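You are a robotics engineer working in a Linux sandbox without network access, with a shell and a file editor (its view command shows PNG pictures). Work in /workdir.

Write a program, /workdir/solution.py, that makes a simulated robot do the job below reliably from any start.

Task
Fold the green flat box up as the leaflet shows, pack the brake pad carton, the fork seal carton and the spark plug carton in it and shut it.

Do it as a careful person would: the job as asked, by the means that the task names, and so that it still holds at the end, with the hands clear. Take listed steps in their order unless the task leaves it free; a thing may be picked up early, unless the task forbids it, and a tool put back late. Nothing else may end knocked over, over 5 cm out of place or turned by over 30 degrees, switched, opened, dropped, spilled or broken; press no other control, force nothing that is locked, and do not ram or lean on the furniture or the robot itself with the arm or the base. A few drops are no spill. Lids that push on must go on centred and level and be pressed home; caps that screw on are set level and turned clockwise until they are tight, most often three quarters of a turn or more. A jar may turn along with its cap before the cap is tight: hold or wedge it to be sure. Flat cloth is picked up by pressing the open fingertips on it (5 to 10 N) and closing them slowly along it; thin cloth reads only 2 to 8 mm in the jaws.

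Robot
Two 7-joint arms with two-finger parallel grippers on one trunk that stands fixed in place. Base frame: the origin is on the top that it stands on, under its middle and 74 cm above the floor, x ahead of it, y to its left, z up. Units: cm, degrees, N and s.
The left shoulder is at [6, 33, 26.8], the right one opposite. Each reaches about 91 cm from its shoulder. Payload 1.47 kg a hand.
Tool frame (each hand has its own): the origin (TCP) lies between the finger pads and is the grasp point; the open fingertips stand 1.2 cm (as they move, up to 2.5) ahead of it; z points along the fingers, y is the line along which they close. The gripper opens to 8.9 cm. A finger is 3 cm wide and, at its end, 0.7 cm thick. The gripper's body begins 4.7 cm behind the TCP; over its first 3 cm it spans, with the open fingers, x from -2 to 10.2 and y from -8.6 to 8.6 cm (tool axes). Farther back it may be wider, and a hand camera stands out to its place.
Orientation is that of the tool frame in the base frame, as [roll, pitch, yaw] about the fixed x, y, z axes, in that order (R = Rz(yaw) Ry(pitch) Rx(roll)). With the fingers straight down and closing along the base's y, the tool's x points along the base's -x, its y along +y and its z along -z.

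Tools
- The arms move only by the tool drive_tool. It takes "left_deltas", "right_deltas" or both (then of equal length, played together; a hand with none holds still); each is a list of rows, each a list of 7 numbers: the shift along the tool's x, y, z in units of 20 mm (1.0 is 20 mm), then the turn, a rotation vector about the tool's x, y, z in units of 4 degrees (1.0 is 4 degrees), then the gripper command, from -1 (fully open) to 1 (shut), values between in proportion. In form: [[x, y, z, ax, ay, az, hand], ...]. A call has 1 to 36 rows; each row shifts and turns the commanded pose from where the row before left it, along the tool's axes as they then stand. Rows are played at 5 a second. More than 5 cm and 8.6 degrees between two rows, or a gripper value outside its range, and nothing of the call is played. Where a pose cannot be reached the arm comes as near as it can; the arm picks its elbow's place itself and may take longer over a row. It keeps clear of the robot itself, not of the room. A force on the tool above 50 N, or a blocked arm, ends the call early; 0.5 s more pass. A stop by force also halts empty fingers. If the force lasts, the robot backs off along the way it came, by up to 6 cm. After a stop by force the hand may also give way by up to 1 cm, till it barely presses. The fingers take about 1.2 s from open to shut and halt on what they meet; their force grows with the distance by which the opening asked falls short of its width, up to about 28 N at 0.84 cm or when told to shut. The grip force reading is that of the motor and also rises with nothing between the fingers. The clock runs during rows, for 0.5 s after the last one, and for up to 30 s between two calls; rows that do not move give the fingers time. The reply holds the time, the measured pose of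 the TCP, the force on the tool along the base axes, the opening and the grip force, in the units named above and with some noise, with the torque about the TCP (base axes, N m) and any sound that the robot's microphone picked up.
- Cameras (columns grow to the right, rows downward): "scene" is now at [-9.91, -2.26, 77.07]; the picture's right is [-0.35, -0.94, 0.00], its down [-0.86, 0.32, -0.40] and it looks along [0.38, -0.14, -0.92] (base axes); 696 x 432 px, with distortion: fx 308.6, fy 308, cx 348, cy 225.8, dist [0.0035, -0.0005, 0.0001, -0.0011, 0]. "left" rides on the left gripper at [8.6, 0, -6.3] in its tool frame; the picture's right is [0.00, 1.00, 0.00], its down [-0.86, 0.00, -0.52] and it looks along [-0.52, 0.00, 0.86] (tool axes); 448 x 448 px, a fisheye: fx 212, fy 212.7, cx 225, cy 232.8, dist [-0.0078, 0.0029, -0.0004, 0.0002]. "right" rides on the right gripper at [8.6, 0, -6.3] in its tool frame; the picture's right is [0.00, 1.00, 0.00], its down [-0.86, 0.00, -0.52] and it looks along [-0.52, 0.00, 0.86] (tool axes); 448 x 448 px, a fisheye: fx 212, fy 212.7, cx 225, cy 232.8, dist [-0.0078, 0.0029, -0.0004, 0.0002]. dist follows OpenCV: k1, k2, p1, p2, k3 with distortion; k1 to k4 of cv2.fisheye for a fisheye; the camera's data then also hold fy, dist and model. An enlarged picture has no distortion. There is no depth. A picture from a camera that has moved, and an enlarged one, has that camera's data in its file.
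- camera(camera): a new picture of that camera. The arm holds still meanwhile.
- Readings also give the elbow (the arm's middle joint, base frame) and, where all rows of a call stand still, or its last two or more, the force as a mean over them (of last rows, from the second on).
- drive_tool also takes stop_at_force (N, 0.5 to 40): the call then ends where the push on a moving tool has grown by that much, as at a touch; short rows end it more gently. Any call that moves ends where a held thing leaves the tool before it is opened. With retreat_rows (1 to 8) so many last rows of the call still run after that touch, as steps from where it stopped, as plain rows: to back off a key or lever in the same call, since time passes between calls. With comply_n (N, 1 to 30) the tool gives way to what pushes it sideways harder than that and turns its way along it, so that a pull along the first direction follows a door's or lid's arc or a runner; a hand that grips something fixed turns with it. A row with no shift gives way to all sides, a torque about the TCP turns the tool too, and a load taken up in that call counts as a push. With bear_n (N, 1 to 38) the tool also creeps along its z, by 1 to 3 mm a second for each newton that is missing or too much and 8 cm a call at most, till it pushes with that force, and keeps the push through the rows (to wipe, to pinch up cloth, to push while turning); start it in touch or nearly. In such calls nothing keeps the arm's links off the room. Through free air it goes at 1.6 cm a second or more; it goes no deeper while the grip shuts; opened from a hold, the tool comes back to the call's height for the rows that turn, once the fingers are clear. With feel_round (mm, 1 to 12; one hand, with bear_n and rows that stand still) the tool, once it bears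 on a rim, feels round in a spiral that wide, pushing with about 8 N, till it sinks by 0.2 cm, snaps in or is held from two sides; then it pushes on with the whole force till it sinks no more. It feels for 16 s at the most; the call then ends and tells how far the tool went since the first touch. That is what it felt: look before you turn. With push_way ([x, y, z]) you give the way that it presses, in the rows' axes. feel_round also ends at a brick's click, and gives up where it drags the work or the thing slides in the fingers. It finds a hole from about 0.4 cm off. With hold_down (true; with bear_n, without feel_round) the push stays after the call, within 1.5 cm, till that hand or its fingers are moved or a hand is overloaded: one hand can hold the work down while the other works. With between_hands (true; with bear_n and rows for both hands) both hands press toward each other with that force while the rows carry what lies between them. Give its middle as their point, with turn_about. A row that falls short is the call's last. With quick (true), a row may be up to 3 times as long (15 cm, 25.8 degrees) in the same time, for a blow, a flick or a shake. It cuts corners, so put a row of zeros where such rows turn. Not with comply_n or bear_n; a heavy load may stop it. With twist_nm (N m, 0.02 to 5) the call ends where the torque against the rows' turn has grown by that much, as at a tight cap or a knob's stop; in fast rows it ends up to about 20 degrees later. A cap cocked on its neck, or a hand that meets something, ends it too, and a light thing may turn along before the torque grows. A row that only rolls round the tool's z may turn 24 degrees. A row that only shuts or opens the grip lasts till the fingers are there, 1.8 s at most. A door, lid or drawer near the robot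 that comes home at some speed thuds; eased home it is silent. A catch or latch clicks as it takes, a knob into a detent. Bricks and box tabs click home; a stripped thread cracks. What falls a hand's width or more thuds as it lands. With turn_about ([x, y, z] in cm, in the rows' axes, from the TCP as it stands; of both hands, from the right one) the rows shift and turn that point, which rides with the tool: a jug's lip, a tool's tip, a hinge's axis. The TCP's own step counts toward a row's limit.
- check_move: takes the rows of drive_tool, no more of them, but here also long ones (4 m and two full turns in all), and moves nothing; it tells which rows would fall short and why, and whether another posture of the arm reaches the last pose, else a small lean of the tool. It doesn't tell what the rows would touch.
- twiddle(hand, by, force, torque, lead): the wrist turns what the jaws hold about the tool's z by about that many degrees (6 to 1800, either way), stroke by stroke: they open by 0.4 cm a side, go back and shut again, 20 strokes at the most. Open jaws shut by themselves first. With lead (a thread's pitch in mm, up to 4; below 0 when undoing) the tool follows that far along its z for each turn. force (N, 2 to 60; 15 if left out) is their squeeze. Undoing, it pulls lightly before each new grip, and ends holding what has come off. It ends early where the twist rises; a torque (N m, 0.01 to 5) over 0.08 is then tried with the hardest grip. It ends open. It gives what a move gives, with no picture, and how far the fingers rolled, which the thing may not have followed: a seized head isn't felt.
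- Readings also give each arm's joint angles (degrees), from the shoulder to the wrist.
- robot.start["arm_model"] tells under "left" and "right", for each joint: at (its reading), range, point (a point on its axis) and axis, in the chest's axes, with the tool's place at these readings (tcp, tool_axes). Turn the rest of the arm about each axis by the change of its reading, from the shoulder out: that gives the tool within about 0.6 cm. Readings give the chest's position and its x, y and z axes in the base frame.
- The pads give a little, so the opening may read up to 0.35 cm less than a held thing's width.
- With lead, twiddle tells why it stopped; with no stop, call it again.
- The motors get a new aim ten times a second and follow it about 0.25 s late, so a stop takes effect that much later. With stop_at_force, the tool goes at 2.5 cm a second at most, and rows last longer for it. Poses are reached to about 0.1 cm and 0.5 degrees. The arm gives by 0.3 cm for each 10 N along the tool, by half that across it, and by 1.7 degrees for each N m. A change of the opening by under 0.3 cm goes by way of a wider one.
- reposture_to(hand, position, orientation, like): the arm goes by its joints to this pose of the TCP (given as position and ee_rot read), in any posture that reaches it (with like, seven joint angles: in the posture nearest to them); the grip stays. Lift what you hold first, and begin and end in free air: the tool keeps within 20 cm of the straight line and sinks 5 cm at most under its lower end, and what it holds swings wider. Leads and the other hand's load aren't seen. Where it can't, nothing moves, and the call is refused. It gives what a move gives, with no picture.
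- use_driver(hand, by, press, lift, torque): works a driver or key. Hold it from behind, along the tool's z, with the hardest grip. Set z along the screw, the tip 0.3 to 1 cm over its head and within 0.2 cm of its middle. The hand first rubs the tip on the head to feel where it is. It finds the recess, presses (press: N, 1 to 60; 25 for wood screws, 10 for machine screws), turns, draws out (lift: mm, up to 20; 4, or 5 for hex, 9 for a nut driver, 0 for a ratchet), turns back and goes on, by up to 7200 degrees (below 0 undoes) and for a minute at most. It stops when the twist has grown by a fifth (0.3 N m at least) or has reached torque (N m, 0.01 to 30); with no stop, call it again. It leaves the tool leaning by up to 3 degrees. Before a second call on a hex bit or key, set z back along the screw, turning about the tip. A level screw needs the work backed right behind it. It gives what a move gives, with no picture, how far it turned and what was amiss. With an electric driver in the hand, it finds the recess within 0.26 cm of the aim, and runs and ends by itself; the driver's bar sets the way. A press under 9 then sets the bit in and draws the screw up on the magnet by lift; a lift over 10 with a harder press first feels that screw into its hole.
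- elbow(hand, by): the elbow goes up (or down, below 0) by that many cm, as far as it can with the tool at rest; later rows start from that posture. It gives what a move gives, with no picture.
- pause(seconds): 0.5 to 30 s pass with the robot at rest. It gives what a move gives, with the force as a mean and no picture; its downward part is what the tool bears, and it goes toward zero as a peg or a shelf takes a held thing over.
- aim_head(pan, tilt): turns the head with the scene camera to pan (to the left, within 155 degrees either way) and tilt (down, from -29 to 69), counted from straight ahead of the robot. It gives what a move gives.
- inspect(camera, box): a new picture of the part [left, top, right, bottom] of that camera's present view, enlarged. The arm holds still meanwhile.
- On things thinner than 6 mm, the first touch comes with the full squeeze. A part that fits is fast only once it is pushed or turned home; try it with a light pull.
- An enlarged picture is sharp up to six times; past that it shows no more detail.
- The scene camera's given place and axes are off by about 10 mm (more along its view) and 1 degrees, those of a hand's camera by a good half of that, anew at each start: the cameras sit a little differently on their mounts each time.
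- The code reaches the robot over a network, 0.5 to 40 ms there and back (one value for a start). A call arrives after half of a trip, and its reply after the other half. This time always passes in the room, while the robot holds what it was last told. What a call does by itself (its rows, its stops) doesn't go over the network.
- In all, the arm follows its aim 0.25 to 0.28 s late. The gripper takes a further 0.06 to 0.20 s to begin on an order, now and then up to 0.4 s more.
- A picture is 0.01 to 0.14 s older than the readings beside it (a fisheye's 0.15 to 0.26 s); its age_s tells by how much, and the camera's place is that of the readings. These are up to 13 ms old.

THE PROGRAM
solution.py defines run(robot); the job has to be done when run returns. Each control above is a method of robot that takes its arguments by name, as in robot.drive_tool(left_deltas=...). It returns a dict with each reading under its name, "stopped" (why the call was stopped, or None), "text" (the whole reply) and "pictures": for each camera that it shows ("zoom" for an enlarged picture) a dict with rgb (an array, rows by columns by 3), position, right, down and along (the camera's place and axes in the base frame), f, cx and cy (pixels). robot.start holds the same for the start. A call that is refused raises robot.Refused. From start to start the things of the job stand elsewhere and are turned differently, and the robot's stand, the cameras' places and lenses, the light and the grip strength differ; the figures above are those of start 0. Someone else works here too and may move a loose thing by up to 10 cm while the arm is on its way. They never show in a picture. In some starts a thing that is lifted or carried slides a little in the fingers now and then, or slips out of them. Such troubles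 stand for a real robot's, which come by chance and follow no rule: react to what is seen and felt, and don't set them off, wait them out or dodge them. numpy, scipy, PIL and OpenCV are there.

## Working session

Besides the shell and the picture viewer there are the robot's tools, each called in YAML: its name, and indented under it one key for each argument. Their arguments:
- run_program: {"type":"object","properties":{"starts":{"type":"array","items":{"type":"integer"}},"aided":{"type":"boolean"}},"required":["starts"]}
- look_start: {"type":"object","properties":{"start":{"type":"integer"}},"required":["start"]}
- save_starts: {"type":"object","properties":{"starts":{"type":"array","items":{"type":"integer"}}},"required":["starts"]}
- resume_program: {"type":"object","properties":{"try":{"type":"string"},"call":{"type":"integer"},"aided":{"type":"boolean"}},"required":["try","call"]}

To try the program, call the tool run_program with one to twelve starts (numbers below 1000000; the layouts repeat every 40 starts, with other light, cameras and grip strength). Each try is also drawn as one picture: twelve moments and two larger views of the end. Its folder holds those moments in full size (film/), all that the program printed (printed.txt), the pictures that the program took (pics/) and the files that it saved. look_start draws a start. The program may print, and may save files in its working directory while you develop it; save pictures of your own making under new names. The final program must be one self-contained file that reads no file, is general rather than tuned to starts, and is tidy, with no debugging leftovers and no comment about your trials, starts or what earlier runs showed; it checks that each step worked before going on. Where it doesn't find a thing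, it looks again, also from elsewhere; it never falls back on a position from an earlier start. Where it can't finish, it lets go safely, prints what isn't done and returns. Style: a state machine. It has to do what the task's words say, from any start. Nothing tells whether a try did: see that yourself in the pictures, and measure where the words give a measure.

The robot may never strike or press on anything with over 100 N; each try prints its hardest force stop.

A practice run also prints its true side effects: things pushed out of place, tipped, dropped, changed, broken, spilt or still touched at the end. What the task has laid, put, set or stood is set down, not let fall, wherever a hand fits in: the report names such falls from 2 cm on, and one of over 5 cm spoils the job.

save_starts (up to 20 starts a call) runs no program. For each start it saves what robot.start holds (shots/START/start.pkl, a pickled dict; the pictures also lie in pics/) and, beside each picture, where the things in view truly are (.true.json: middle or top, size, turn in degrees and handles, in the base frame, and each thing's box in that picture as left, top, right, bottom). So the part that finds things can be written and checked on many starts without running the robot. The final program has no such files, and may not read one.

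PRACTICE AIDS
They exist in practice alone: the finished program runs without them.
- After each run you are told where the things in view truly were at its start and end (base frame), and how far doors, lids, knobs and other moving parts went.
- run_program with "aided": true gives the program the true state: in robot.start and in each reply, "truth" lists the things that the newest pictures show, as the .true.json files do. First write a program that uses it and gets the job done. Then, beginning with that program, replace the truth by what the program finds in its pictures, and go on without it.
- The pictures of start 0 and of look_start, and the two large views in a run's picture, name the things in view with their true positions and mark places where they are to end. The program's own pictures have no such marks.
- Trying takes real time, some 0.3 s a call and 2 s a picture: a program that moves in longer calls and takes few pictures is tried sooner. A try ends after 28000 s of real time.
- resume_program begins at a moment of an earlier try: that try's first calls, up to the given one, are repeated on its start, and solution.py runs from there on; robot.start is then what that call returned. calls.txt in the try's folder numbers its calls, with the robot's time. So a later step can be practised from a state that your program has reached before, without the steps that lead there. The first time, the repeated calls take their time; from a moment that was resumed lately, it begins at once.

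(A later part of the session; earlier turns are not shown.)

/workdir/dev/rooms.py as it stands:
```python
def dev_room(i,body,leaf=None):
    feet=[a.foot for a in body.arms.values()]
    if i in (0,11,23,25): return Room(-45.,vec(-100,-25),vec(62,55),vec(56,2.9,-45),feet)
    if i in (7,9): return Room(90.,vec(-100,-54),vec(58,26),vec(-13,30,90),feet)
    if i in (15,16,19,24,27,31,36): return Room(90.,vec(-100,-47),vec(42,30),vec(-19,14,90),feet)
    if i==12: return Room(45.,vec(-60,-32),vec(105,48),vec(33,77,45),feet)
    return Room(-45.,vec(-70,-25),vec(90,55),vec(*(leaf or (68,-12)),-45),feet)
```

```bash
cd /workdir; ls; wc -l src/*.py dev/*.py; cat dev/mk.sh; cat dev/mkr.py
```

```text
__pycache__
dev
old
pics
runs
shots
solution.py
src
start0
view
   89 src/a_head.py
  129 src/b_arm.py
  193 src/c_body.py
  267 src/e_steps.py
  178 src/f_plan.py
  310 src/g_job.py
   41 dev/b1.py
   24 dev/cam.py
   69 dev/devjob.py
   18 dev/e1.py
   33 dev/e2.py
   31 dev/e3.py
   44 dev/e4.py
   24 dev/e5.py
   14 dev/e6.py
   72 dev/fake.py
   32 dev/kin.py
   94 dev/lib0.py
   15 dev/mkr.py
   14 dev/mont.py
   18 dev/p1.py
   11 dev/p2.py
    7 dev/p3.py
   17 dev/p4.py
    1 dev/plan31.py
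    1 dev/plan8.py
   36 dev/probe.py
   11 dev/r1.py
    7 dev/rooms.py
   10 dev/stands.py
   13 dev/t1.py
   17 dev/tplan.py
    9 dev/truth.py
 1849 total
#!/bin/bash
cd /workdir; cat src/a_head.py src/b_arm.py src/c_body.py src/e_steps.py src/f_plan.py src/g_job.py dev/rooms.py dev/devjob.py dev/$1.py > solution.py; python -m py_compile solution.py
"""python dev/mkr.py 'extra code' START... : writes dev/r1.py with the fixed plans of these starts"""
import sys; sys.path.insert(0,'/workdir/dev'); import truth
out='PLANS={}\n'
for i in map(int,sys.argv[2:]):
    T=truth.things(i); leaf=T['box leaflet']['centre'][:2] if 'box leaflet' in T else None
    cart={n:T[n]['centre'][:2]+[T[n]['yaw']] for n in T if n.endswith('carton')}
    out+=open(f'/tmp/plan{i}.py').read()+f"PLANS[{i}]=({T['green flat box']['centre'][:2]},{leaf},{cart},PLAN)\n"
out+='''def run(robot):
    box=next((t['centre'][:2] for t in robot.start['truth'] if t['name']=='green flat box'),[0,0])
    Dev.START=min(PLANS,key=lambda i:norm(vec(*PLANS[i][0])-box)); Dev.patience=2
'''+'\n'.join('    '+l for l in sys.argv[1].split('\n'))+'''
    _,Dev.LEAF,Dev.CARTONS,Dev.PLAN=PLANS[Dev.START]
    Dev(robot).run()
'''
open('/workdir/dev/r1.py','w').write(out)
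```

```bash
cd /workdir; cat src/a_head.py src/b_arm.py
```

```text
"""Fold a flat mailer box, pack three cartons in it and shut it, with two arms.

Units are cm, degrees and N. The box frame has its origin under the middle of the box's floor,
Y towards the lid and X to the right of that.
"""
import itertools
import re
from dataclasses import dataclass

import cv2
import numpy as np
from scipy import ndimage, optimize, sparse
from scipy.sparse.csgraph import dijkstra
from scipy.spatial.transform import Rotation

HANDS = ('left', 'right')
OTHER = {'left': 'right', 'right': 'left'}
UP = np.array([0., 0., 1.])


class Trouble(Exception):
    """A step did not work."""


# ---------------------------------------------------------------- geometry

def vec(*values):
    return np.array(values, float)


def norm(v):
    return np.linalg.norm(v, axis=-1)


def sin(degrees):
    return np.sin(np.radians(degrees))


def cos(degrees):
    return np.cos(np.radians(degrees))


def wrap(degrees):
    return (degrees + 180) % 360 - 180


def heading(degrees):
    """The level unit vector with that azimuth."""
    return np.stack([cos(degrees), sin(degrees), np.zeros_like(degrees, float)], -1)


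def azimuth(v):
    return np.degrees(np.arctan2(v[..., 1], v[..., 0]))


def turn(axis, degrees):
    """Rotation matrices about one unit axis."""
    x, y, z = axis
    k = np.array([[0, -z, y], [z, 0, -x], [-y, x, 0]])
    degrees = np.asarray(degrees, float)[..., None, None]
    return np.eye(3) + sin(degrees) * k + (1 - cos(degrees)) * (k @ k)


def apply(rotation, v):
    return (rotation @ np.asarray(v, float)[..., None])[..., 0]


def to_base(place, points):
    """Points of the frame that stands at place (x, y, yaw), in the base frame."""
    place = np.asarray(place, float)
    return apply(turn(UP, place[..., 2]), points) + place * [1, 1, 0]


def from_base(place, points):
    place = np.asarray(place, float)
    return apply(turn(UP, -place[..., 2]), points - place * [1, 1, 0])


def attitude(towards, lean=0., camera=0.):
    """Fingers down, the hand's body leaning towards an azimuth, its camera so far round from that."""
    return turn(UP, towards) @ turn([0, 1, 0], lean) @ turn(UP, camera) @ np.diag([1., -1., -1.])


def box_distance(points, low, high):
    """Signed distance of points from an axis-parallel box."""
    beyond = np.maximum(np.asarray(low) - points, points - np.asarray(high))
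    return norm(np.maximum(beyond, 0)) + np.minimum(beyond.max(-1), 0)


# ---------------------------------------------------------------- arms and what stands in their way

OPEN = 8.9
TIP = 0.65      # thickness of a fingertip
HAND_BALLS = np.array([  # x, y, z in the tool frame and radius; the first two are the fingers
    [0, 0, 0.9, 1.6], [0, 0, -1.8, 1.9], [0, 2, -4, 1.9], [0, -2, -4, 1.9], [0, 3.2, -7.5, 2.8], [0, -3.2, -7.5, 2.8],
    [7.8, 0, -7.8, 3.2], [3.5, 0, -9, 3.5], [0, 0, -13, 5], [0, 0, -19, 5], [0, 0, -24.7, 5.5]])
ARM_RADII = np.r_[HAND_BALLS[:, 3], 7, 6, 6, 6.5, 9.5, 7, 7, 10]


def finger_length(width):
    """How far the fingertips stand ahead of the TCP."""
    return np.sqrt(30.25 - (width / 2 - 0.9) ** 2) - 2.98


class Arm:
    """Kinematics of one arm, for many postures at once."""

    def __init__(self, start, hand):
        model = start['arm_model'][hand]
        axes, chest = np.array(start['chest axes']).T, np.array(start['chest position'])
        self.zero = np.array(model['at'])
        self.low, self.high = np.array(model['range']).T
        self.points = np.array(model['point']) @ axes.T + chest
        self.axes = np.array(model['axis']) @ axes.T
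        self.axes /= norm(self.axes)[:, None]
        self.tcp = axes @ model['tcp'] + chest
        self.tool = Rotation.from_matrix(axes @ np.array(model['tool_axes']).T).as_matrix()
        self.foot = self.points[0] * [1, 1, 0]
        self.sense = np.sign(self.axes[0, 2])

    def frames(self, q):
        """The tool's position and axes, and a point and the axis of each joint."""
        q = np.asarray(q, float)
        rotation, shift, points, axes = np.broadcast_to(np.eye(3), q.shape[:-1] + (3, 3)), 0., [], []
        for i in range(7):
            points.append(rotation @ self.points[i] + shift)
            axes.append(rotation @ self.axes[i])
            rotation = rotation @ turn(self.axes[i], q[..., i] - self.zero[i])
            shift = points[-1] - rotation @ self.points[i]
        return rotation @ self.tcp + shift, rotation @ self.tool, np.stack(points, -2), np.stack(axes, -2)

    def guess(self, position, rotation, swivel=0.):
        """An elbow-up posture that roughly suits a pose."""
        reach = position - 20 * rotation[..., 2] - self.foot
        q = np.zeros(reach.shape[:-1] + (7,)) + [0, 20, swivel, 105, 0, 55, 0]
        q[..., 0] = self.sense * azimuth(reach) - swivel
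        _, tool, _, axes = self.frames(q)
        q[..., 6] = np.degrees(np.arctan2((np.cross(tool[..., 0], rotation[..., 0]) * axes[..., 6, :]).sum(-1),
                                          (tool[..., 0] * rotation[..., 0]).sum(-1)))
        return q

    def solve(self, position, rotation, q, rounds=10):
        """The posture next to q that reaches a pose, and by how much it misses."""
        for i in range(rounds + 1):
            at, tool, points, axes = self.frames(q)
            error = np.concatenate([position - at, 12.5 * np.cross(tool, rotation, axis=-2).sum(-1)], -1)
            if i == rounds or norm(error).max() < 0.01:
                return q, norm(error)
            error *= np.minimum(1, 15 / (norm(error) + 1e-9))[..., None]
            slope = np.concatenate([np.cross(axes, at[..., None, :] - points), 25 * axes], -1)
            push = np.linalg.solve(slope.swapaxes(-1, -2) @ slope + 3 * np.eye(6), error[..., None])
            q = q + np.degrees(slope @ push)[..., 0]

    def follow(self, poses, swivel=0., q=None):
        """Postures along a run of poses (first axis), and the least slack that they leave."""
        q = self.guess(*poses[0][:2], swivel) if q is None else q
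        postures, slack = [], np.inf
        for position, rotation, *_ in poses:
            q, miss = self.solve(position, rotation, q, 6 if postures else 10)
            limits = np.minimum(q - self.low, self.high - q).min(-1)
            slack = np.minimum(slack, np.where(miss < 0.3, np.minimum(limits - 4, q[..., 3] - 42) / 3, -10 - miss))
            postures.append(q)
        return np.array(postures), slack

    def balls(self, q):
        """Middles of the balls (ARM_RADII) that enclose the hand and the arm."""
        at, tool, points, _ = self.frames(q)
        shoulder, upper, elbow, wrist = (points[..., i, :] for i in (1, 2, 3, 5))
        links = [wrist + share * (elbow - wrist) for share in (0, 0.25, 0.5, 0.75, 1)]
        links += [upper + share * (shoulder - upper) for share in (0.33, 0.67, 1)]
        hand = at[..., None, :] + HAND_BALLS[:, :3] @ tool.swapaxes(-1, -2)
        return np.concatenate([hand, np.stack(links, -2)], -2)


def distances(points, others):
    """The distance of each point from each of the others."""
    squares = (points ** 2).sum(-1)[..., None] + (others ** 2).sum(-1)[..., None, :] - 2 * points @ others.swapaxes(-1, -2)
    return np.sqrt(np.maximum(squares, 0))


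def gap_between(balls, others):
    return (distances(balls, others) - ARM_RADII[:, None] - ARM_RADII).min((-1, -2))


@dataclass
class Room:
    """The table and the leaflet, in a frame whose Y runs towards the wall."""
    yaw: float
    low: np.ndarray         # the table's corners
    high: np.ndarray
    leaflet: np.ndarray     # its place in the base frame
    feet: list              # where the arms stand

    def inside(self, points):
        """How far within the table's edge the points lie."""
        return -box_distance(from_base([0, 0, self.yaw], points)[..., :2], self.low, self.high)

    def distance(self, points):
        """Distance from the wall, the leaflet, the mast and the arms' feet."""
        z = points[..., 2]
        wall = self.high[1] - from_base([0, 0, self.yaw], points)[..., 1]
        x, y, _ = np.abs(np.moveaxis(from_base(self.leaflet, points), -1, 0))
        slope = np.maximum((y - 9.5) * 0.941 + z * 0.337, z - 26.5)
        leaflet = box_distance(np.stack([x, slope], -1), [-99, -99], [21, 0])
        mast = np.minimum(norm(points[..., :2]) - 4.5,
                          box_distance(np.stack([norm(points[..., :2] - [1, 0]), z], -1), [-99, -99], [6.5, 20]))
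        feet = [box_distance(np.stack([norm((points - foot)[..., :2]), z], -1), [-99, -99], [6.5, 20])
                for foot in self.feet]
        return np.min([wall, leaflet, mast] + feet, 0)

    def clearance(self, balls, level=0.):
        """The room that an arm leaves; all but the fingers keep above the level."""
        free = (self.distance(balls[..., :-2, :]) - ARM_RADII[:-2]).min(-1)
        own = norm(balls[..., :12, :] - balls[..., -1:, :]) - ARM_RADII[:12] - ARM_RADII[-1]
        above = balls[..., 2:, 2] - ARM_RADII[2:] - level + 3
        return np.min([free, own.min(-1) + 2, above.min(-1)], 0)
```

```bash
cd /workdir; cat src/c_body.py
```

```text
# ---------------------------------------------------------------- moving the robot

CLEAR = 9.      # fingertips travel this high, above the walls of the box


class Body:
    """The robot, with the poses that its hands were last told and the room that it moves in."""

    def __init__(self, robot):
        self.robot, self.reading, self.room = robot, dict(robot.start), None
        self.arms = {hand: Arm(robot.start, hand) for hand in HANDS}
        self.aim = {hand: self.pose(hand) for hand in HANDS}
        self.width = {hand: self.opening(hand) if self.opening(hand) > 0.7 else 0. for hand in HANDS}

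    def call(self, tool, **arguments):
        reply = getattr(self.robot, tool)(**arguments)
        self.reading.update(reply)
        return reply

    def pose(self, hand):
        return (np.array(self.reading[hand + '_position'], float),
                Rotation.from_euler('xyz', self.reading[hand + '_ee_rot'], degrees=True).as_matrix())

    def force(self, hand):
        return np.array(self.reading[hand + '_force'], float)

    def opening(self, hand):
        return self.reading[hand + '_gripper_width']

    def joints(self, hand):
        return np.array(self.reading[hand + '_joint angles'], float)

    def course(self, hand, poses, step):
        """Poses (position, rotation, opening) cut into rows' lengths; None leaves a part as it is."""
        course = [(*self.aim[hand], self.width[hand])]
        for pose in poses:
            position, rotation, width = course[-1]
            goal, facing, opening = (old if new is None else new for old, new in zip(course[-1], pose))
            twist = Rotation.from_matrix(rotation.T @ facing).as_rotvec(degrees=True)
            count = int(np.ceil(max(norm(goal - position) / step, norm(twist) / 6, abs(opening - width) / 1.5, 0.5)))
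            course += [(position + share * (goal - position),
                        rotation @ Rotation.from_rotvec(share * twist, degrees=True).as_matrix(),
                        width + share * (opening - width)) for share in np.arange(1, count + 1) / count]
        return course[1:]

    def rows(self, hand, course):
        """The rows of drive_tool for a course."""
        rows = []
        for goal, facing, width in course:
            position, rotation = self.aim[hand]
            twist = Rotation.from_matrix(rotation.T @ facing).as_rotvec(degrees=True)
            rows.append(np.r_[(goal - position) @ rotation / 2, twist / 4, np.clip(1 - 2 * width / OPEN, -1, 1)].tolist())
            self.aim[hand], self.width[hand] = (goal, facing), width
        return rows

    def move(self, hand, poses, step=3., carrying=False, **options):
        """Drive a hand through poses.

        Card that slides off a finger counts as a lost load with the robot, so unless the hand is
        carrying something, both hands take up their course again after such a stop."""
        course, other = self.course(hand, poses, step), OTHER[hand]
        while course:
            reply = self.call('drive_tool', **{hand + '_deltas': self.rows(hand, course[:36])}, **options)
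            if not reply['stopped']:
                course = course[36:]
                continue
            held = self.aim[other]
            self.aim = {each: self.pose(each) for each in HANDS}
            row = re.search(r'row (\d+).*held thing left', reply['stopped'])
            if carrying or options or not row:
                raise Trouble(reply['stopped'])
            self.move(other, [(*held, None)])
            course = self.course(hand, course[min(int(row[1]), len(course) - 1):], 4)

    def shift(self, hand, by, step=3., **options):
        self.move(hand, [(self.aim[hand][0] + by, None, None)], step, **options)

    def lag(self, hand):
        """What has to be added to a position for the hand to get there."""
        return self.aim[hand][0] - self.pose(hand)[0]

    def press(self, hand, pushes, limit=2.):
        """Advance in small steps until the hand pushes along each way with its force; tells if it does."""
        ways, forces = (np.array(part, float) for part in zip(*pushes))
        start, stiffness = self.aim[hand][0], np.full(len(ways), 30.)
        now = -ways @ self.force(hand)
        for _ in range(10):
            if (np.abs(forces - now) < np.maximum(1.8, 0.15 * forces)).all():
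                return True
            steps = np.clip((forces - now) / stiffness, -0.6, np.where(now > 3, 0.6, 0.3))
            if (ways @ (self.aim[hand][0] - start) > limit).any():
                return False
            self.shift(hand, steps @ ways, 0.35)
            before, now = now, -ways @ self.force(hand)
            learnt = (before > 3) & (np.abs(steps) > 0.1)
            stiffness[learnt] = np.clip((now - before)[learnt] / steps[learnt], 15, 120)
        return False

    def rise(self, hand, height=CLEAR):
        """Lift a hand straight up until its fingertips are at that height."""
        short = height + 2.5 - self.aim[hand][0][2]
        if short > 0.5:
            self.shift(hand, short * UP)

    def home(self, hand):
        """A posture that is drawn back, out of the other arm's way."""
        arm = self.arms[hand]
        postures = np.array([[arm.sense * way, -35, 0, 125, 0, 90, self.joints(hand)[6]] for way in range(-90, 91, 15)])
        balls = arm.balls(postures)
        middle = np.abs(balls[:, 0, 1])
        return postures[np.argmax(np.minimum(self.room.clearance(balls), 8) * 3 - np.abs(middle - 42))]

    def free(self, hand, postures, other):
        """The room that an arm has in postures, with the other arm in its posture."""
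        balls = self.arms[hand].balls(postures)
        return np.min([self.room.clearance(balls, 5.5), balls[:, 0, 2] - 7,
                       gap_between(balls, self.arms[OTHER[hand]].balls(other))], 0)

    def route(self, hand, goal, other):
        """Postures that lead to the goal past the room and the other arm, or None."""
        arm, ends = self.arms[hand], np.array([self.joints(hand), goal])
        position, rotation = arm.frames(ends)[:2]
        inward = (arm.foot - position) * [1, 1, 0]
        inward *= np.maximum(0, 1 - 55 / norm(inward))[:, None]
        vias = [arm.solve(position + inward + UP * np.maximum(0, height - position[:, 2:]), rotation, ends)[0]
                for height in (22, 38)]
        vias += [[[way, back, 0, elbow, 0, wrist, ends[:, 6].mean()]
                  for way in np.r_[ends[:, 0], np.linspace(*ends[:, 0], 5)[1:-1], self.home(hand)[0]]
                  for back, elbow, wrist in ((-35, 125, 90), (-55, 150, 80), (-20, 60, 100))]]
        vias = np.clip(np.concatenate(vias), arm.low + 2, arm.high - 2)
        nodes = np.r_[ends, vias[self.free(hand, vias, other) > 1.5]]
        need = np.minimum(self.free(hand, nodes, other) - 1, 1.5)
        lengths = np.abs(nodes[:, None] - nodes).max(-1) + 25
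        while True:
            before, way = dijkstra(lengths, indices=0, return_predecessors=True)[1], [1]
            if before[1] < 0:
                return None
            while way[0]:
                way.insert(0, before[way[0]])
            blocked = [(a, b) for a, b in zip(way, way[1:]) if min(need[a], need[b]) > self.free(
                hand, np.linspace(nodes[a], nodes[b], int(lengths[a, b] / 4)), other).min()]
            if not blocked:
                return list(nodes[way[1:]])
            for a, b in blocked:
                lengths[a, b] = lengths[b, a] = 0

    def swing(self, hand, goal, halvings=2):
        """Go straight to a posture by the joints, in halves where the robot refuses the whole."""
        start = self.joints(hand)
        if np.abs(goal - start).max() < 1:
            return
        position, rotation = self.arms[hand].frames(goal)[:2]
        try:
            reply = self.call('reposture_to', hand=hand, position=position.tolist(), like=goal.tolist(),
                              orientation=Rotation.from_matrix(rotation).as_euler('xyz', degrees=True).tolist())
        except self.robot.Refused as refusal:
            if not halvings:
                raise Trouble(f'the {hand} arm may not move: {refusal}')
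            self.swing(hand, (start + goal) / 2, halvings - 1)
            self.swing(hand, goal, halvings - 1)
            return
        self.aim[hand] = position, rotation
        if reply['stopped']:
            self.aim = {each: self.pose(each) for each in HANDS}
            raise Trouble(f"the {hand} arm was stopped on its way: {reply['stopped']}")

    def travel(self, goals):
        """Bring one arm or both to postures, one stepping aside for the other where need be."""
        goals = dict(goals)
        for hand in goals:
            self.rise(hand)
        aside = []
        while goals:
            for hand, goal in goals.items():
                other = self.joints(OTHER[hand])
                roomy = gap_between(self.arms[hand].balls(goal), self.arms[OTHER[hand]].balls(other)) > 0
                route = roomy and self.route(hand, goal, other)
                if route:
                    del goals[hand]
                    break
            else:
                for hand in sorted(set(HANDS) - set(aside), key=lambda each: each in goals):
                    self.rise(hand)
                    route = self.route(hand, self.home(hand), self.joints(OTHER[hand]))
                    if route:
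                        aside.append(hand)
                        break
                else:
                    raise Trouble('the arms find no free way')
            for posture in route:
                self.swing(hand, posture)
```

```bash
cd /workdir; cat src/e_steps.py
```

```text
# ---------------------------------------------------------------- the steps of the leaflet

CARD = 0.3
NOTCH = 0.7     # a step on the back of each finger lies this far behind its tip
SIDE_X, WALL_Y, EAR_Y, LID_Y, WING_X, FLAP_Y, WALL = 9.65, 8.16, 7.81, 12.94, 9.2, 28.24, 4.8


def along(corners, spacing=3.):
    """Points along a line through corners."""
    corners = np.array(corners, float)
    return np.concatenate([np.linspace(a, b, int(norm(b - a) / spacing) + 1, endpoint=False)
                           for a, b in zip(corners, corners[1:])] + [corners[-1:]])


def mirrored(half, z):
    """Points round an outline, of which the right half is given."""
    return along([(x, y, z) for x, y in half + [(-x, y) for x, y in half[::-1]] + half[:1]])


LID_OUTLINE = [(13.2, 18.3), (13.2, 26.2), (8.5, 28.2), (7.5, 32.2)]
FLAT = mirrored([(9.3, -18.4), (14.4, -13), (14.4, 13)] + LID_OUTLINE, 1)
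SIDES_UP = mirrored([(9.3, -18.4), (11, -13.7), (11, 13)] + LID_OUTLINE, 1)
FRONT_UP = mirrored([(10, -8.5), (10, 13)] + LID_OUTLINE, 1)
WINGS_UP = mirrored([(10, -8.5), (10, 28.5)], 1)
RIM = mirrored([(SIDE_X, -7.5), (SIDE_X, EAR_Y)], WALL)


def fingers_at(tip, rotation, width=0.):
    """The pose that puts the middle between the fingertips at a point."""
    return tip - rotation[..., 2] * finger_length(width), rotation, width


class Step:
    """One hand presses the card on the table at `hold`, leaning towards `away`; the other works."""
    name, hold, away, weight, brace, grounded = '', None, 0., 15., 0., ()
    variants = (90, -90)

    def keys(self, variant):
        """The poses, in the box frame, that the working hand has to reach; the first is clear of the box."""
        raise NotImplementedError

    def last_keys(self, variant):
        """The poses that it has to reach after the other hand has left."""
        return []

    def perform(self, job):
        raise NotImplementedError


class Fold(Step):
    """Fold a panel that lies flat: prise its edge off the table, then push it over its crease."""
    lean, grip, brace, prise, probe = 18., 12., 5., 30., 4

    def __init__(self, name, crease, out, length, angle, hold):
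        self.name, self.crease, self.out, self.length, self.angle = name, vec(*crease, 0), out, length, angle
        self.hold, self.away = vec(*hold, CARD), out + 180
        self.grounded = [self.crease + heading(out) * (length + 1.5)]

    def pose(self, variant, x, z, lean, width=0.):
        """Fingers with their innermost tip edge x out from the crease and z above the table."""
        out = heading(self.out)
        tip = self.crease + x * out + z * UP + (TIP + width / 2) * (out * cos(lean) - UP * sin(lean))
        return fingers_at(tip, attitude(self.out, lean, variant), width)

    def corner(self, job):
        """Where (x, z) the innermost tip edge of the working hand is."""
        tip = job.tip() - self.crease
        return vec(tip @ heading(self.out) - TIP * cos(self.lean), tip[2] + TIP * sin(self.lean))

    @staticmethod
    def arc(angle, radius):
        """Where a point of the panel's outer face is (x, z) at a fold angle."""
        return vec(radius * cos(angle) + CARD / 2 * sin(angle), CARD / 2 * (1 - cos(angle)) + radius * sin(angle))

    def notched(self, angle, length):
        """Where the tip is (x, z) when the panel's edge sits in the notch on the finger's back."""
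        return np.maximum(self.arc(angle, length) - NOTCH * vec(sin(self.lean), cos(self.lean)), [-99, 0.45])

    def path(self):
        under = [self.notched(angle, self.length - 0.4) for angle in (17, 28, 40, 55)]
        return under + [self.arc(angle, self.length - 1) for angle in np.linspace(70, self.angle, 7)]

    def keys(self, variant):
        path = self.path()
        return [self.pose(variant, self.length + 1.2, CLEAR, 0), self.pose(variant, self.length + 1.2, 0, 0),
                self.pose(variant, self.length + 1.2, 0.5, self.lean),
                self.pose(variant, *max(path, key=lambda point: point[1]), self.lean),
                self.pose(variant, *path[-1], self.lean)]

    def bite(self, job):
        """Wedge the shut fingers against the panel's edge, lift it by friction and let it go with a set."""
        body, hand, variant = job.body, job.stance.worker, job.stance.variant
        inward = -heading(self.out + job.place[2])
        job.approach([self.pose(variant, self.length + 1.2, 0.6, 0)])
        job.work([self.pose(variant, self.length + 1.2, -0.2, 0)], 0.3)
        body.press(hand, [(-UP, 3)])
        body.shift(hand, 1.2 * inward, 0.4)
        if body.press(hand, [(-UP, 3), (inward, 0.65 * self.grip)], 1.6):
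            job.log('edge')
            edge = (job.tip() - self.crease) @ heading(self.out) - TIP
            job.place = job.place - np.clip(edge - self.length, -0.8, 0.8) * inward
            position, rotation = body.aim[hand]
            angles = np.r_[0, 0, np.linspace(0, self.prise, 12), [self.prise] * 4]
            body.move(hand, [(position + z * UP + (self.length - x) * inward, None, None)
                             for x, z in (self.arc(angle, self.length) for angle in angles)],
                      bear_n=self.grip, push_way=(inward @ rotation).tolist())
            job.log('prised')
        body.shift(hand, -(self.length + 2.5 - self.corner(job)[0]) * inward)
        job.log('let go')

    def resisted(self, job, angle):
        """Whether the panel pushes back on the fingers, as it does when they hold it at that angle."""
        job.body.call('pause', seconds=0.5)
        force = np.array(job.body.reading[job.stance.worker + '_mean force'])
        job.log(f'felt {angle}')
        return force @ (heading(self.out + job.place[2]) * sin(angle) - UP * cos(angle)) > 7 / self.length

    def lift(self, job):
        """Get the fingers under the panel and take it along its path."""
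        variant, path = job.stance.variant, self.path()
        job.work([self.pose(variant, self.length + 1.2, CLEAR, 0)], 3)
        for _ in range(3):
            self.bite(job)
            job.approach([self.pose(variant, self.length + 1.2, 0.8, 12)])
            job.work([self.pose(variant, x, 0.22, 12) for x in (self.length + 1, self.length - 0.3)], 0.45)
            job.work([self.pose(variant, *point, self.lean) for point in path[:self.probe]], 0.7)
            if self.resisted(job, 55):
                job.work([self.pose(variant, *point, self.lean) for point in path[self.probe:]])
                job.log('lifted')
                return
            job.work([self.pose(variant, self.length + 1.2, path[self.probe - 1][1], 0)], 2)
        raise Trouble(f'the {self.name} did not come off the table')

    def perform(self, job):
        variant = job.stance.variant
        self.lift(job)
        x, z = np.clip(self.path()[-1] - self.corner(job), -0.5, 0.5)
        job.body.shift(job.stance.worker, x * heading(self.out + job.place[2]) + z * UP, 0.3)
        job.body.call('pause', seconds=6)
        if not self.resisted(job, self.angle):
            raise Trouble(f'the {self.name} got away from the fingers')
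        back = [self.arc(angle, self.length - 0.5) for angle in np.linspace(self.angle - 15, 75, 5)]
        job.work([self.pose(variant, *point, self.lean) for point in back + [vec(2.5, CLEAR)]], 2)
        job.log('left')


class Ear(Step):
    """Sweep an ear of a raised side round its upright crease."""
    variants, angle, weight = (0, 90, 180, -90), 150, 10.

    def __init__(self, name, side, end):
        self.name, self.mirror = name, vec(side, end, 0)
        self.hold, self.away = vec(-2 * side, -2 * end, CARD), azimuth(-self.mirror)

    def pose(self, variant, angle, z=1.5):
        """Shut fingers against the ear's outer face at a fold angle."""
        rotation = attitude(variant)
        outward, behind = vec(-sin(angle), cos(angle), 0) * self.mirror, vec(cos(angle), sin(angle), 0) * self.mirror
        bulk = np.abs(behind @ rotation[:, :2]) @ [1.5, 1.3] + CARD / 2
        return fingers_at(vec(SIDE_X + 0.3, EAR_Y, 0) * self.mirror + 3.3 * outward + bulk * behind + z * UP, rotation)

    def keys(self, variant):
        return [self.pose(variant, -35, CLEAR), self.pose(variant, -35), self.pose(variant, self.angle)]

    def perform(self, job):
        variant = job.stance.variant
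        job.approach(self.keys(variant)[:2])
        job.work([self.pose(variant, angle) for angle in np.linspace(-15, self.angle, 11)], 1.8)
        job.body.call('pause', seconds=4)
        job.log('held')
        job.work([self.pose(variant, angle) for angle in np.linspace(self.angle - 20, 65, 4)]
                 + [self.pose(variant, 65, CLEAR)], 3)
        job.log('left')


class Front(Fold):
    """Raise the front wall, roll its inner half over the ears and pinch the tabs into their slots."""
    grip, brace, prise = 8., 4., 30.

    def __init__(self):
        super().__init__('front wall', (0, -WALL_Y), -90., 10.05, 90, (0, 3))

    def path(self):
        raising = [self.notched(angle, self.length - 0.4) for angle in (10, 22, 38, 55)]
        raising += [self.arc(angle, self.length - 1) for angle in (72, 90)]
        return raising + [vec(-0.2, WALL + 0.2) + self.arc(angle, 4) for angle in np.linspace(105, 160, 5)]

    def astride(self, variant, inner, outer, z):
        """Upright fingers with their pads at these distances out from the crease."""
        return self.pose(variant, inner - TIP, z, 0, outer - inner)

    def keys(self, variant):
        return super().keys(variant) + [self.astride(variant, -3.2, 0.3, 1.2)]

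    def perform(self, job):
        body, hand, variant = job.body, job.stance.worker, job.stance.variant
        self.lift(job)
        for inner, outer, z in ((-3.2, -3.2, 6.6), (-3.2, 1.8, 6.6), (-3.2, 1.8, 5.4), (-3.2, 1.8, 4.2), (-3.2, 0.3, 4.), (-3.2, 0.3, 2.6), (-3.2, 0.3, 1.2),
                                (-2.4, 0.3, 1.2), (-1.6, 0.3, 1.2), (-0.9, 0.2, 1.2), (-0.35, -0.35, 1.2)):
            job.work([self.astride(variant, inner, outer, z)], 0.5)
            job.log(f'{inner} {outer} {z}')
        body.call('pause', seconds=3)
        job.log('pinched')
        job.work([self.astride(variant, -1.9, 1.2, 1.2)])
        job.log('opened')
        job.work([self.astride(variant, -1.9, 1.2, CLEAR)], 3)
        job.log('left')


class Pack(Step):
    """Lay the cartons on the box's floor."""
    name = 'cartons'

    def keys(self, variant):
        return [fingers_at(vec(x, 0, z), attitude(variant), 7) for x, z in ((0, CLEAR + 3), (-5, 1), (5, 1))]


class Lid(Fold):
    """Raise the back wall with the lid, and bring the lid down on the box."""
    grip, brace, prise, weight, probe = 6., 1., 24., 13., 7

    def __init__(self):
        super().__init__('lid', (0, WALL_Y), 90., FLAP_Y - WALL_Y + CARD / 2, 90, (1, -2.5))
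        self.hold[2] += 2.2

    def over(self, angle):
        """Where the tip is (x, z) on the lid once the back wall stands; it slides towards the hinge."""
        return vec(0, WALL) + self.arc(angle, np.interp(angle, [90, 180], [14.2, 12]))

    def path(self):
        raising = [self.notched(angle, self.length - 0.4) for angle in np.linspace(7, 55, 7)]
        raising += [self.arc(angle, self.length - 1) for angle in (70, 80, 90)]
        return raising + [self.over(angle) for angle in np.linspace(97, 122, 4)]

    def last_keys(self, variant):
        return [self.pose(variant, *self.over(180), self.lean)]

    def perform(self, job):
        body, hand, variant = job.body, job.stance.worker, job.stance.variant
        self.lift(job)
        job.withdraw()
        job.log('alone')
        for angle in (130, 140, 150, 157, 163, 168, 173, 177, 180):
            job.work([self.pose(variant, *self.over(angle), self.lean)], 0.8)
            job.log(f'{angle}')
        body.press(hand, [(-UP, 8)], 1.)
        job.log('pressed')
        body.call('pause', seconds=5)
        job.log('waited')
        body.shift(hand, UP, 0.3)
        job.log('up 1')
        body.shift(hand, 3 * UP, 0.6)
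        job.log('up 4')


STAGES = [  # the card's outline before each stage, and the stage's steps, whose order is free
    (FLAT, [Fold('left side', (-SIDE_X, 0), 180., WALL, 147, (2, 0)), Fold('right side', (SIDE_X, 0), 0., WALL, 147, (-2, 0))]),
    (SIDES_UP, [Ear('left front ear', -1, -1), Ear('right front ear', 1, -1),
                Ear('left back ear', -1, 1), Ear('right back ear', 1, 1)]),
    (SIDES_UP, [Front()]),
    (FRONT_UP, [Fold('left lid wing', (-WING_X, 22.2), 180., 4., 160, (2, 21)),
                Fold('right lid wing', (WING_X, 22.2), 0., 4., 160, (-2, 21)),
                Fold('lid flap', (0, FLAP_Y), 90., 3.96, 168, (0, 18))]),
    (WINGS_UP, [Pack()]),
    (WINGS_UP, [Lid()])]
```

```bash
cd /workdir; cat src/f_plan.py
```

```text
# ---------------------------------------------------------------- choosing places and postures

AMPLE = 4.      # more room than this is no better
NO_ROOM = -9.


def placed(places, pose):
    """A pose of the box frame in the base frame, for one place of the box or many."""
    position, rotation, width = pose
    return to_base(places, position), turn(UP, np.asarray(places)[..., 2]) @ rotation, width


def reach(body, hand, poses, swivel=0.):
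    """The room that an arm leaves along poses, and its postures and balls there."""
    postures, slack = body.arms[hand].follow(poses, swivel)
    balls = body.arms[hand].balls(postures)
    return np.minimum(slack, body.room.clearance(balls).min(0)), postures, balls


def hold_options(step, places, foot):
    """Attitudes for the hand that holds the card down: leaning away from the work, or towards its own arm."""
    away = places[:, 2] + step.away
    inward = wrap(azimuth(foot - to_base(places, step.hold)) - away)
    return [attitude(away + np.clip(inward, -swing, swing), lean, camera) for swing, lean, camera in
            ((45, 28, 180), (90, 45, 180), (0, 22, 90), (0, 22, -90), (75, 28, 90), (75, 28, -90))]


@dataclass
class Stance:
    """How the arms stand for a step, and the room that this leaves."""
    room: float = NO_ROOM
    worker: str = None
    variant: float = None
    posture: np.ndarray = None
    hold: np.ndarray = None
    hold_posture: np.ndarray = None


def stances(body, step, places, swivels=(0.,)):
    """The roomiest stance for a step at each place of the box."""
    best, room = [Stance()] * len(places), np.full(len(places), NO_ROOM)
    spot = None if step.hold is None else to_base(places, step.hold)
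    for worker, variant, swivel in itertools.product(HANDS, step.variants, swivels):
        held = len(step.keys(variant))
        keys = [placed(places, pose) for pose in step.keys(variant) + step.last_keys(variant)]
        far = np.array([norm((position - body.arms[worker].foot)[:, :2]) for position, _, _ in keys])
        near = np.flatnonzero((room < AMPLE) & (far.max(0) < 82) & (far.min(0) > 14))
        if not len(near):
            continue
        free, postures, balls = reach(body, worker, [(key[0][near], key[1][near]) for key in keys], swivel)
        if spot is None:
            for i, k in zip(near, range(len(near))):
                if free[k] > room[i]:
                    room[i], best[i] = free[k], Stance(free[k], worker, variant, postures[0, k])
            continue
        for rotation in hold_options(step, places, body.arms[OTHER[worker]].foot):
            ks = np.flatnonzero((free > np.maximum(room[near], -1)) & (room[near] < AMPLE))
            if not len(ks):
                break
            where = near[ks]
            poses = [fingers_at(spot[where] + UP * height, rotation[where]) for height in (CLEAR, 0)]
            left, holding, hold_balls = reach(body, OTHER[worker], poses, swivel)
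            hand = from_base(places[where, None], hold_balls[1, :, 2:len(HAND_BALLS)])
            rim = (distances(hand, RIM) - HAND_BALLS[2:, 3:]).min((-1, -2))
            left = np.min([left, free[ks], 2 * rim + 2, gap_between(balls[:held, ks], hold_balls[1]).min(0) + 1.5], 0)
            for j in np.flatnonzero(left > room[where]):
                room[where[j]] = left[j]
                best[where[j]] = Stance(left[j], worker, variant, postures[0, ks[j]], rotation[where[j]], holding[0, j])
    return best


def footing(room, outline, places, pressed=()):
    """How well the card lies at places: clear of everything, and on the table where it is pressed."""
    def spread(points):
        return to_base(places[:, None], np.array(points))
    pressed = [(x, y, 0) for x in (-7, 7) for y in (-6, 12)] + list(pressed)
    return np.min([room.distance(spread(outline)).min(1) + 1.5, room.inside(spread(outline)).min(1) + 14,
                   room.inside(spread(pressed)).min(1)], 0)


class Chart:
    """Places of the box on a grid: how well each step can be done at each, and the ways between them."""
    move_cost = 40.

    def __init__(self, body, yaw):
        self.body = body
        axes = np.arange(9, 70, 3.), np.arange(-69, 70, 3.), yaw + np.arange(-180, 180, 10.)
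        self.places = np.stack(np.meshgrid(*axes, indexing='ij'), -1).reshape(-1, 3)
        self.index = np.arange(len(self.places)).reshape([len(axis) for axis in axes])
        self.far = np.array([norm(self.places[:, :2] - arm.foot[:2]) for arm in body.arms.values()])
        self.footings = [footing(body.room, outline, self.places) for outline, _ in STAGES]
        self.costs = {step: self.rate(step, outline, free)
                      for (outline, steps), free in zip(STAGES, self.footings) for step in steps}

    def rate(self, step, outline, free):
        """The cost of doing a step at each place; every other place of the grid is looked at."""
        fit = np.flatnonzero((free > 1) & (self.far.max(0) < 95) & (np.indices(self.index.shape).sum(0).ravel() % 2 == 0))
        room = np.minimum(step_footing(self.body.room, step, outline, self.places[fit]), AMPLE)
        fit, room = fit[room > 1], room[room > 1]
        room = np.minimum(room, [stance.room for stance in stances(self.body, step, self.places[fit])])
        cost = np.full(len(self.places), np.inf)
        cost[fit] = np.where(room > 0, 8 * (AMPLE - room) ** 2, np.inf)
        return cost

    def links(self, stage, turning):
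        """Neighbouring places (from, to) and the cost of sliding the card between them."""
        toll = 1 + 4 * np.maximum(3 - self.footings[stage], 0) ** 2 + np.maximum(self.far.min(0) - 62, 0) ** 2
        index = self.index
        pairs = [(index[1:], index[:-1], 3), (index[:, 1:], index[:, :-1], 3),
                 (index[1:, 1:], index[:-1, :-1], 4.2), (index[1:, :-1], index[:-1, 1:], 4.2)]
        pairs += [(index, np.roll(index, 1, 2), 3)] * turning
        a, b, length = (np.concatenate([np.broadcast_to(pair[i], pair[0].shape).ravel() for pair in pairs]) for i in range(3))
        return np.r_[a, b], np.r_[b, a], np.tile(length * (toll[a] + toll[b]) / 4, 2)

    def nearest(self, place):
        return np.argmin(norm(self.places[:, :2] - place[:2]) + np.abs(wrap(self.places[:, 2] - place[2])))

    def plan(self, done, place):
        """The steps that remain, each with the places that lead to the one where it is done."""
        count = len(self.places)
        start = np.where(np.arange(count) == self.nearest(place), 0., np.inf)
        states, trail = {frozenset(done): start}, {}
        for stage, (_, steps) in enumerate(STAGES):
            for _ in set(steps) - set(done):
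                following = {}
                for state, cost in states.items():
                    a, b, length = self.links(stage, bool(state))
                    seeds = np.flatnonzero(np.isfinite(cost))
                    graph = sparse.csr_matrix((np.r_[length, cost[seeds] + self.move_cost],
                                               (np.r_[a, np.full(len(seeds), count)], np.r_[b, seeds])), (count + 1,) * 2)
                    moved, before = (part[:count] for part in dijkstra(graph, indices=count, return_predecessors=True))
                    for step in (step for step in steps if step not in state):
                        total = np.minimum(cost, moved) + self.costs[step]
                        trail.setdefault(state | {step}, []).append((total, step, cost <= moved, before))
                        following[state | {step}] = np.minimum(following.get(state | {step}, np.inf), total)
                states = following
        (state, cost), = states.items()
        if not np.isfinite(cost.min()):
            raise Trouble('there is no place on the table where the arms can do all the steps')
        plan, at = [], cost.argmin()
        while state in trail:
            _, step, stayed, before = min(trail[state], key=lambda option: option[0][at])
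            way = [at]
            while not stayed[at] and before[way[0]] != count:
                way.insert(0, before[way[0]])
            plan.insert(0, (step, self.places[way]))
            state, at = state - {step}, way[0]
        return plan


def step_footing(room, step, outline, places):
    pressed = list(step.grounded) + ([] if step.hold is None else [step.hold])
    return footing(room, outline, places, pressed)


def stepped(corners):
    """Places, close together, along straight moves between places."""
    way = [corners[0]]
    for corner in corners[1:]:
        change = np.r_[corner[:2] - way[-1][:2], wrap(corner[2] - way[-1][2])]
        count = int(max(norm(change[:2]) / 1.5, abs(change[2]) / 4)) + 1
        way += list(way[-1] + np.outer(np.arange(1, count + 1) / count, change))
    return np.array(way)


def straightened(room, outline, corners):
    """A way through places that leaves out the corners that it can."""
    kept, i = [corners[0]], 0
    while i < len(corners) - 1:
        for j in range(len(corners) - 1, i, -1):
            least = min(footing(room, outline, np.array(corners[i:j + 1])).min(), 3)
            if footing(room, outline, stepped([corners[i], corners[j]])).min() > least - 0.3:
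                break
        kept.append(corners[j])
        i = j
    return stepped(kept)
```

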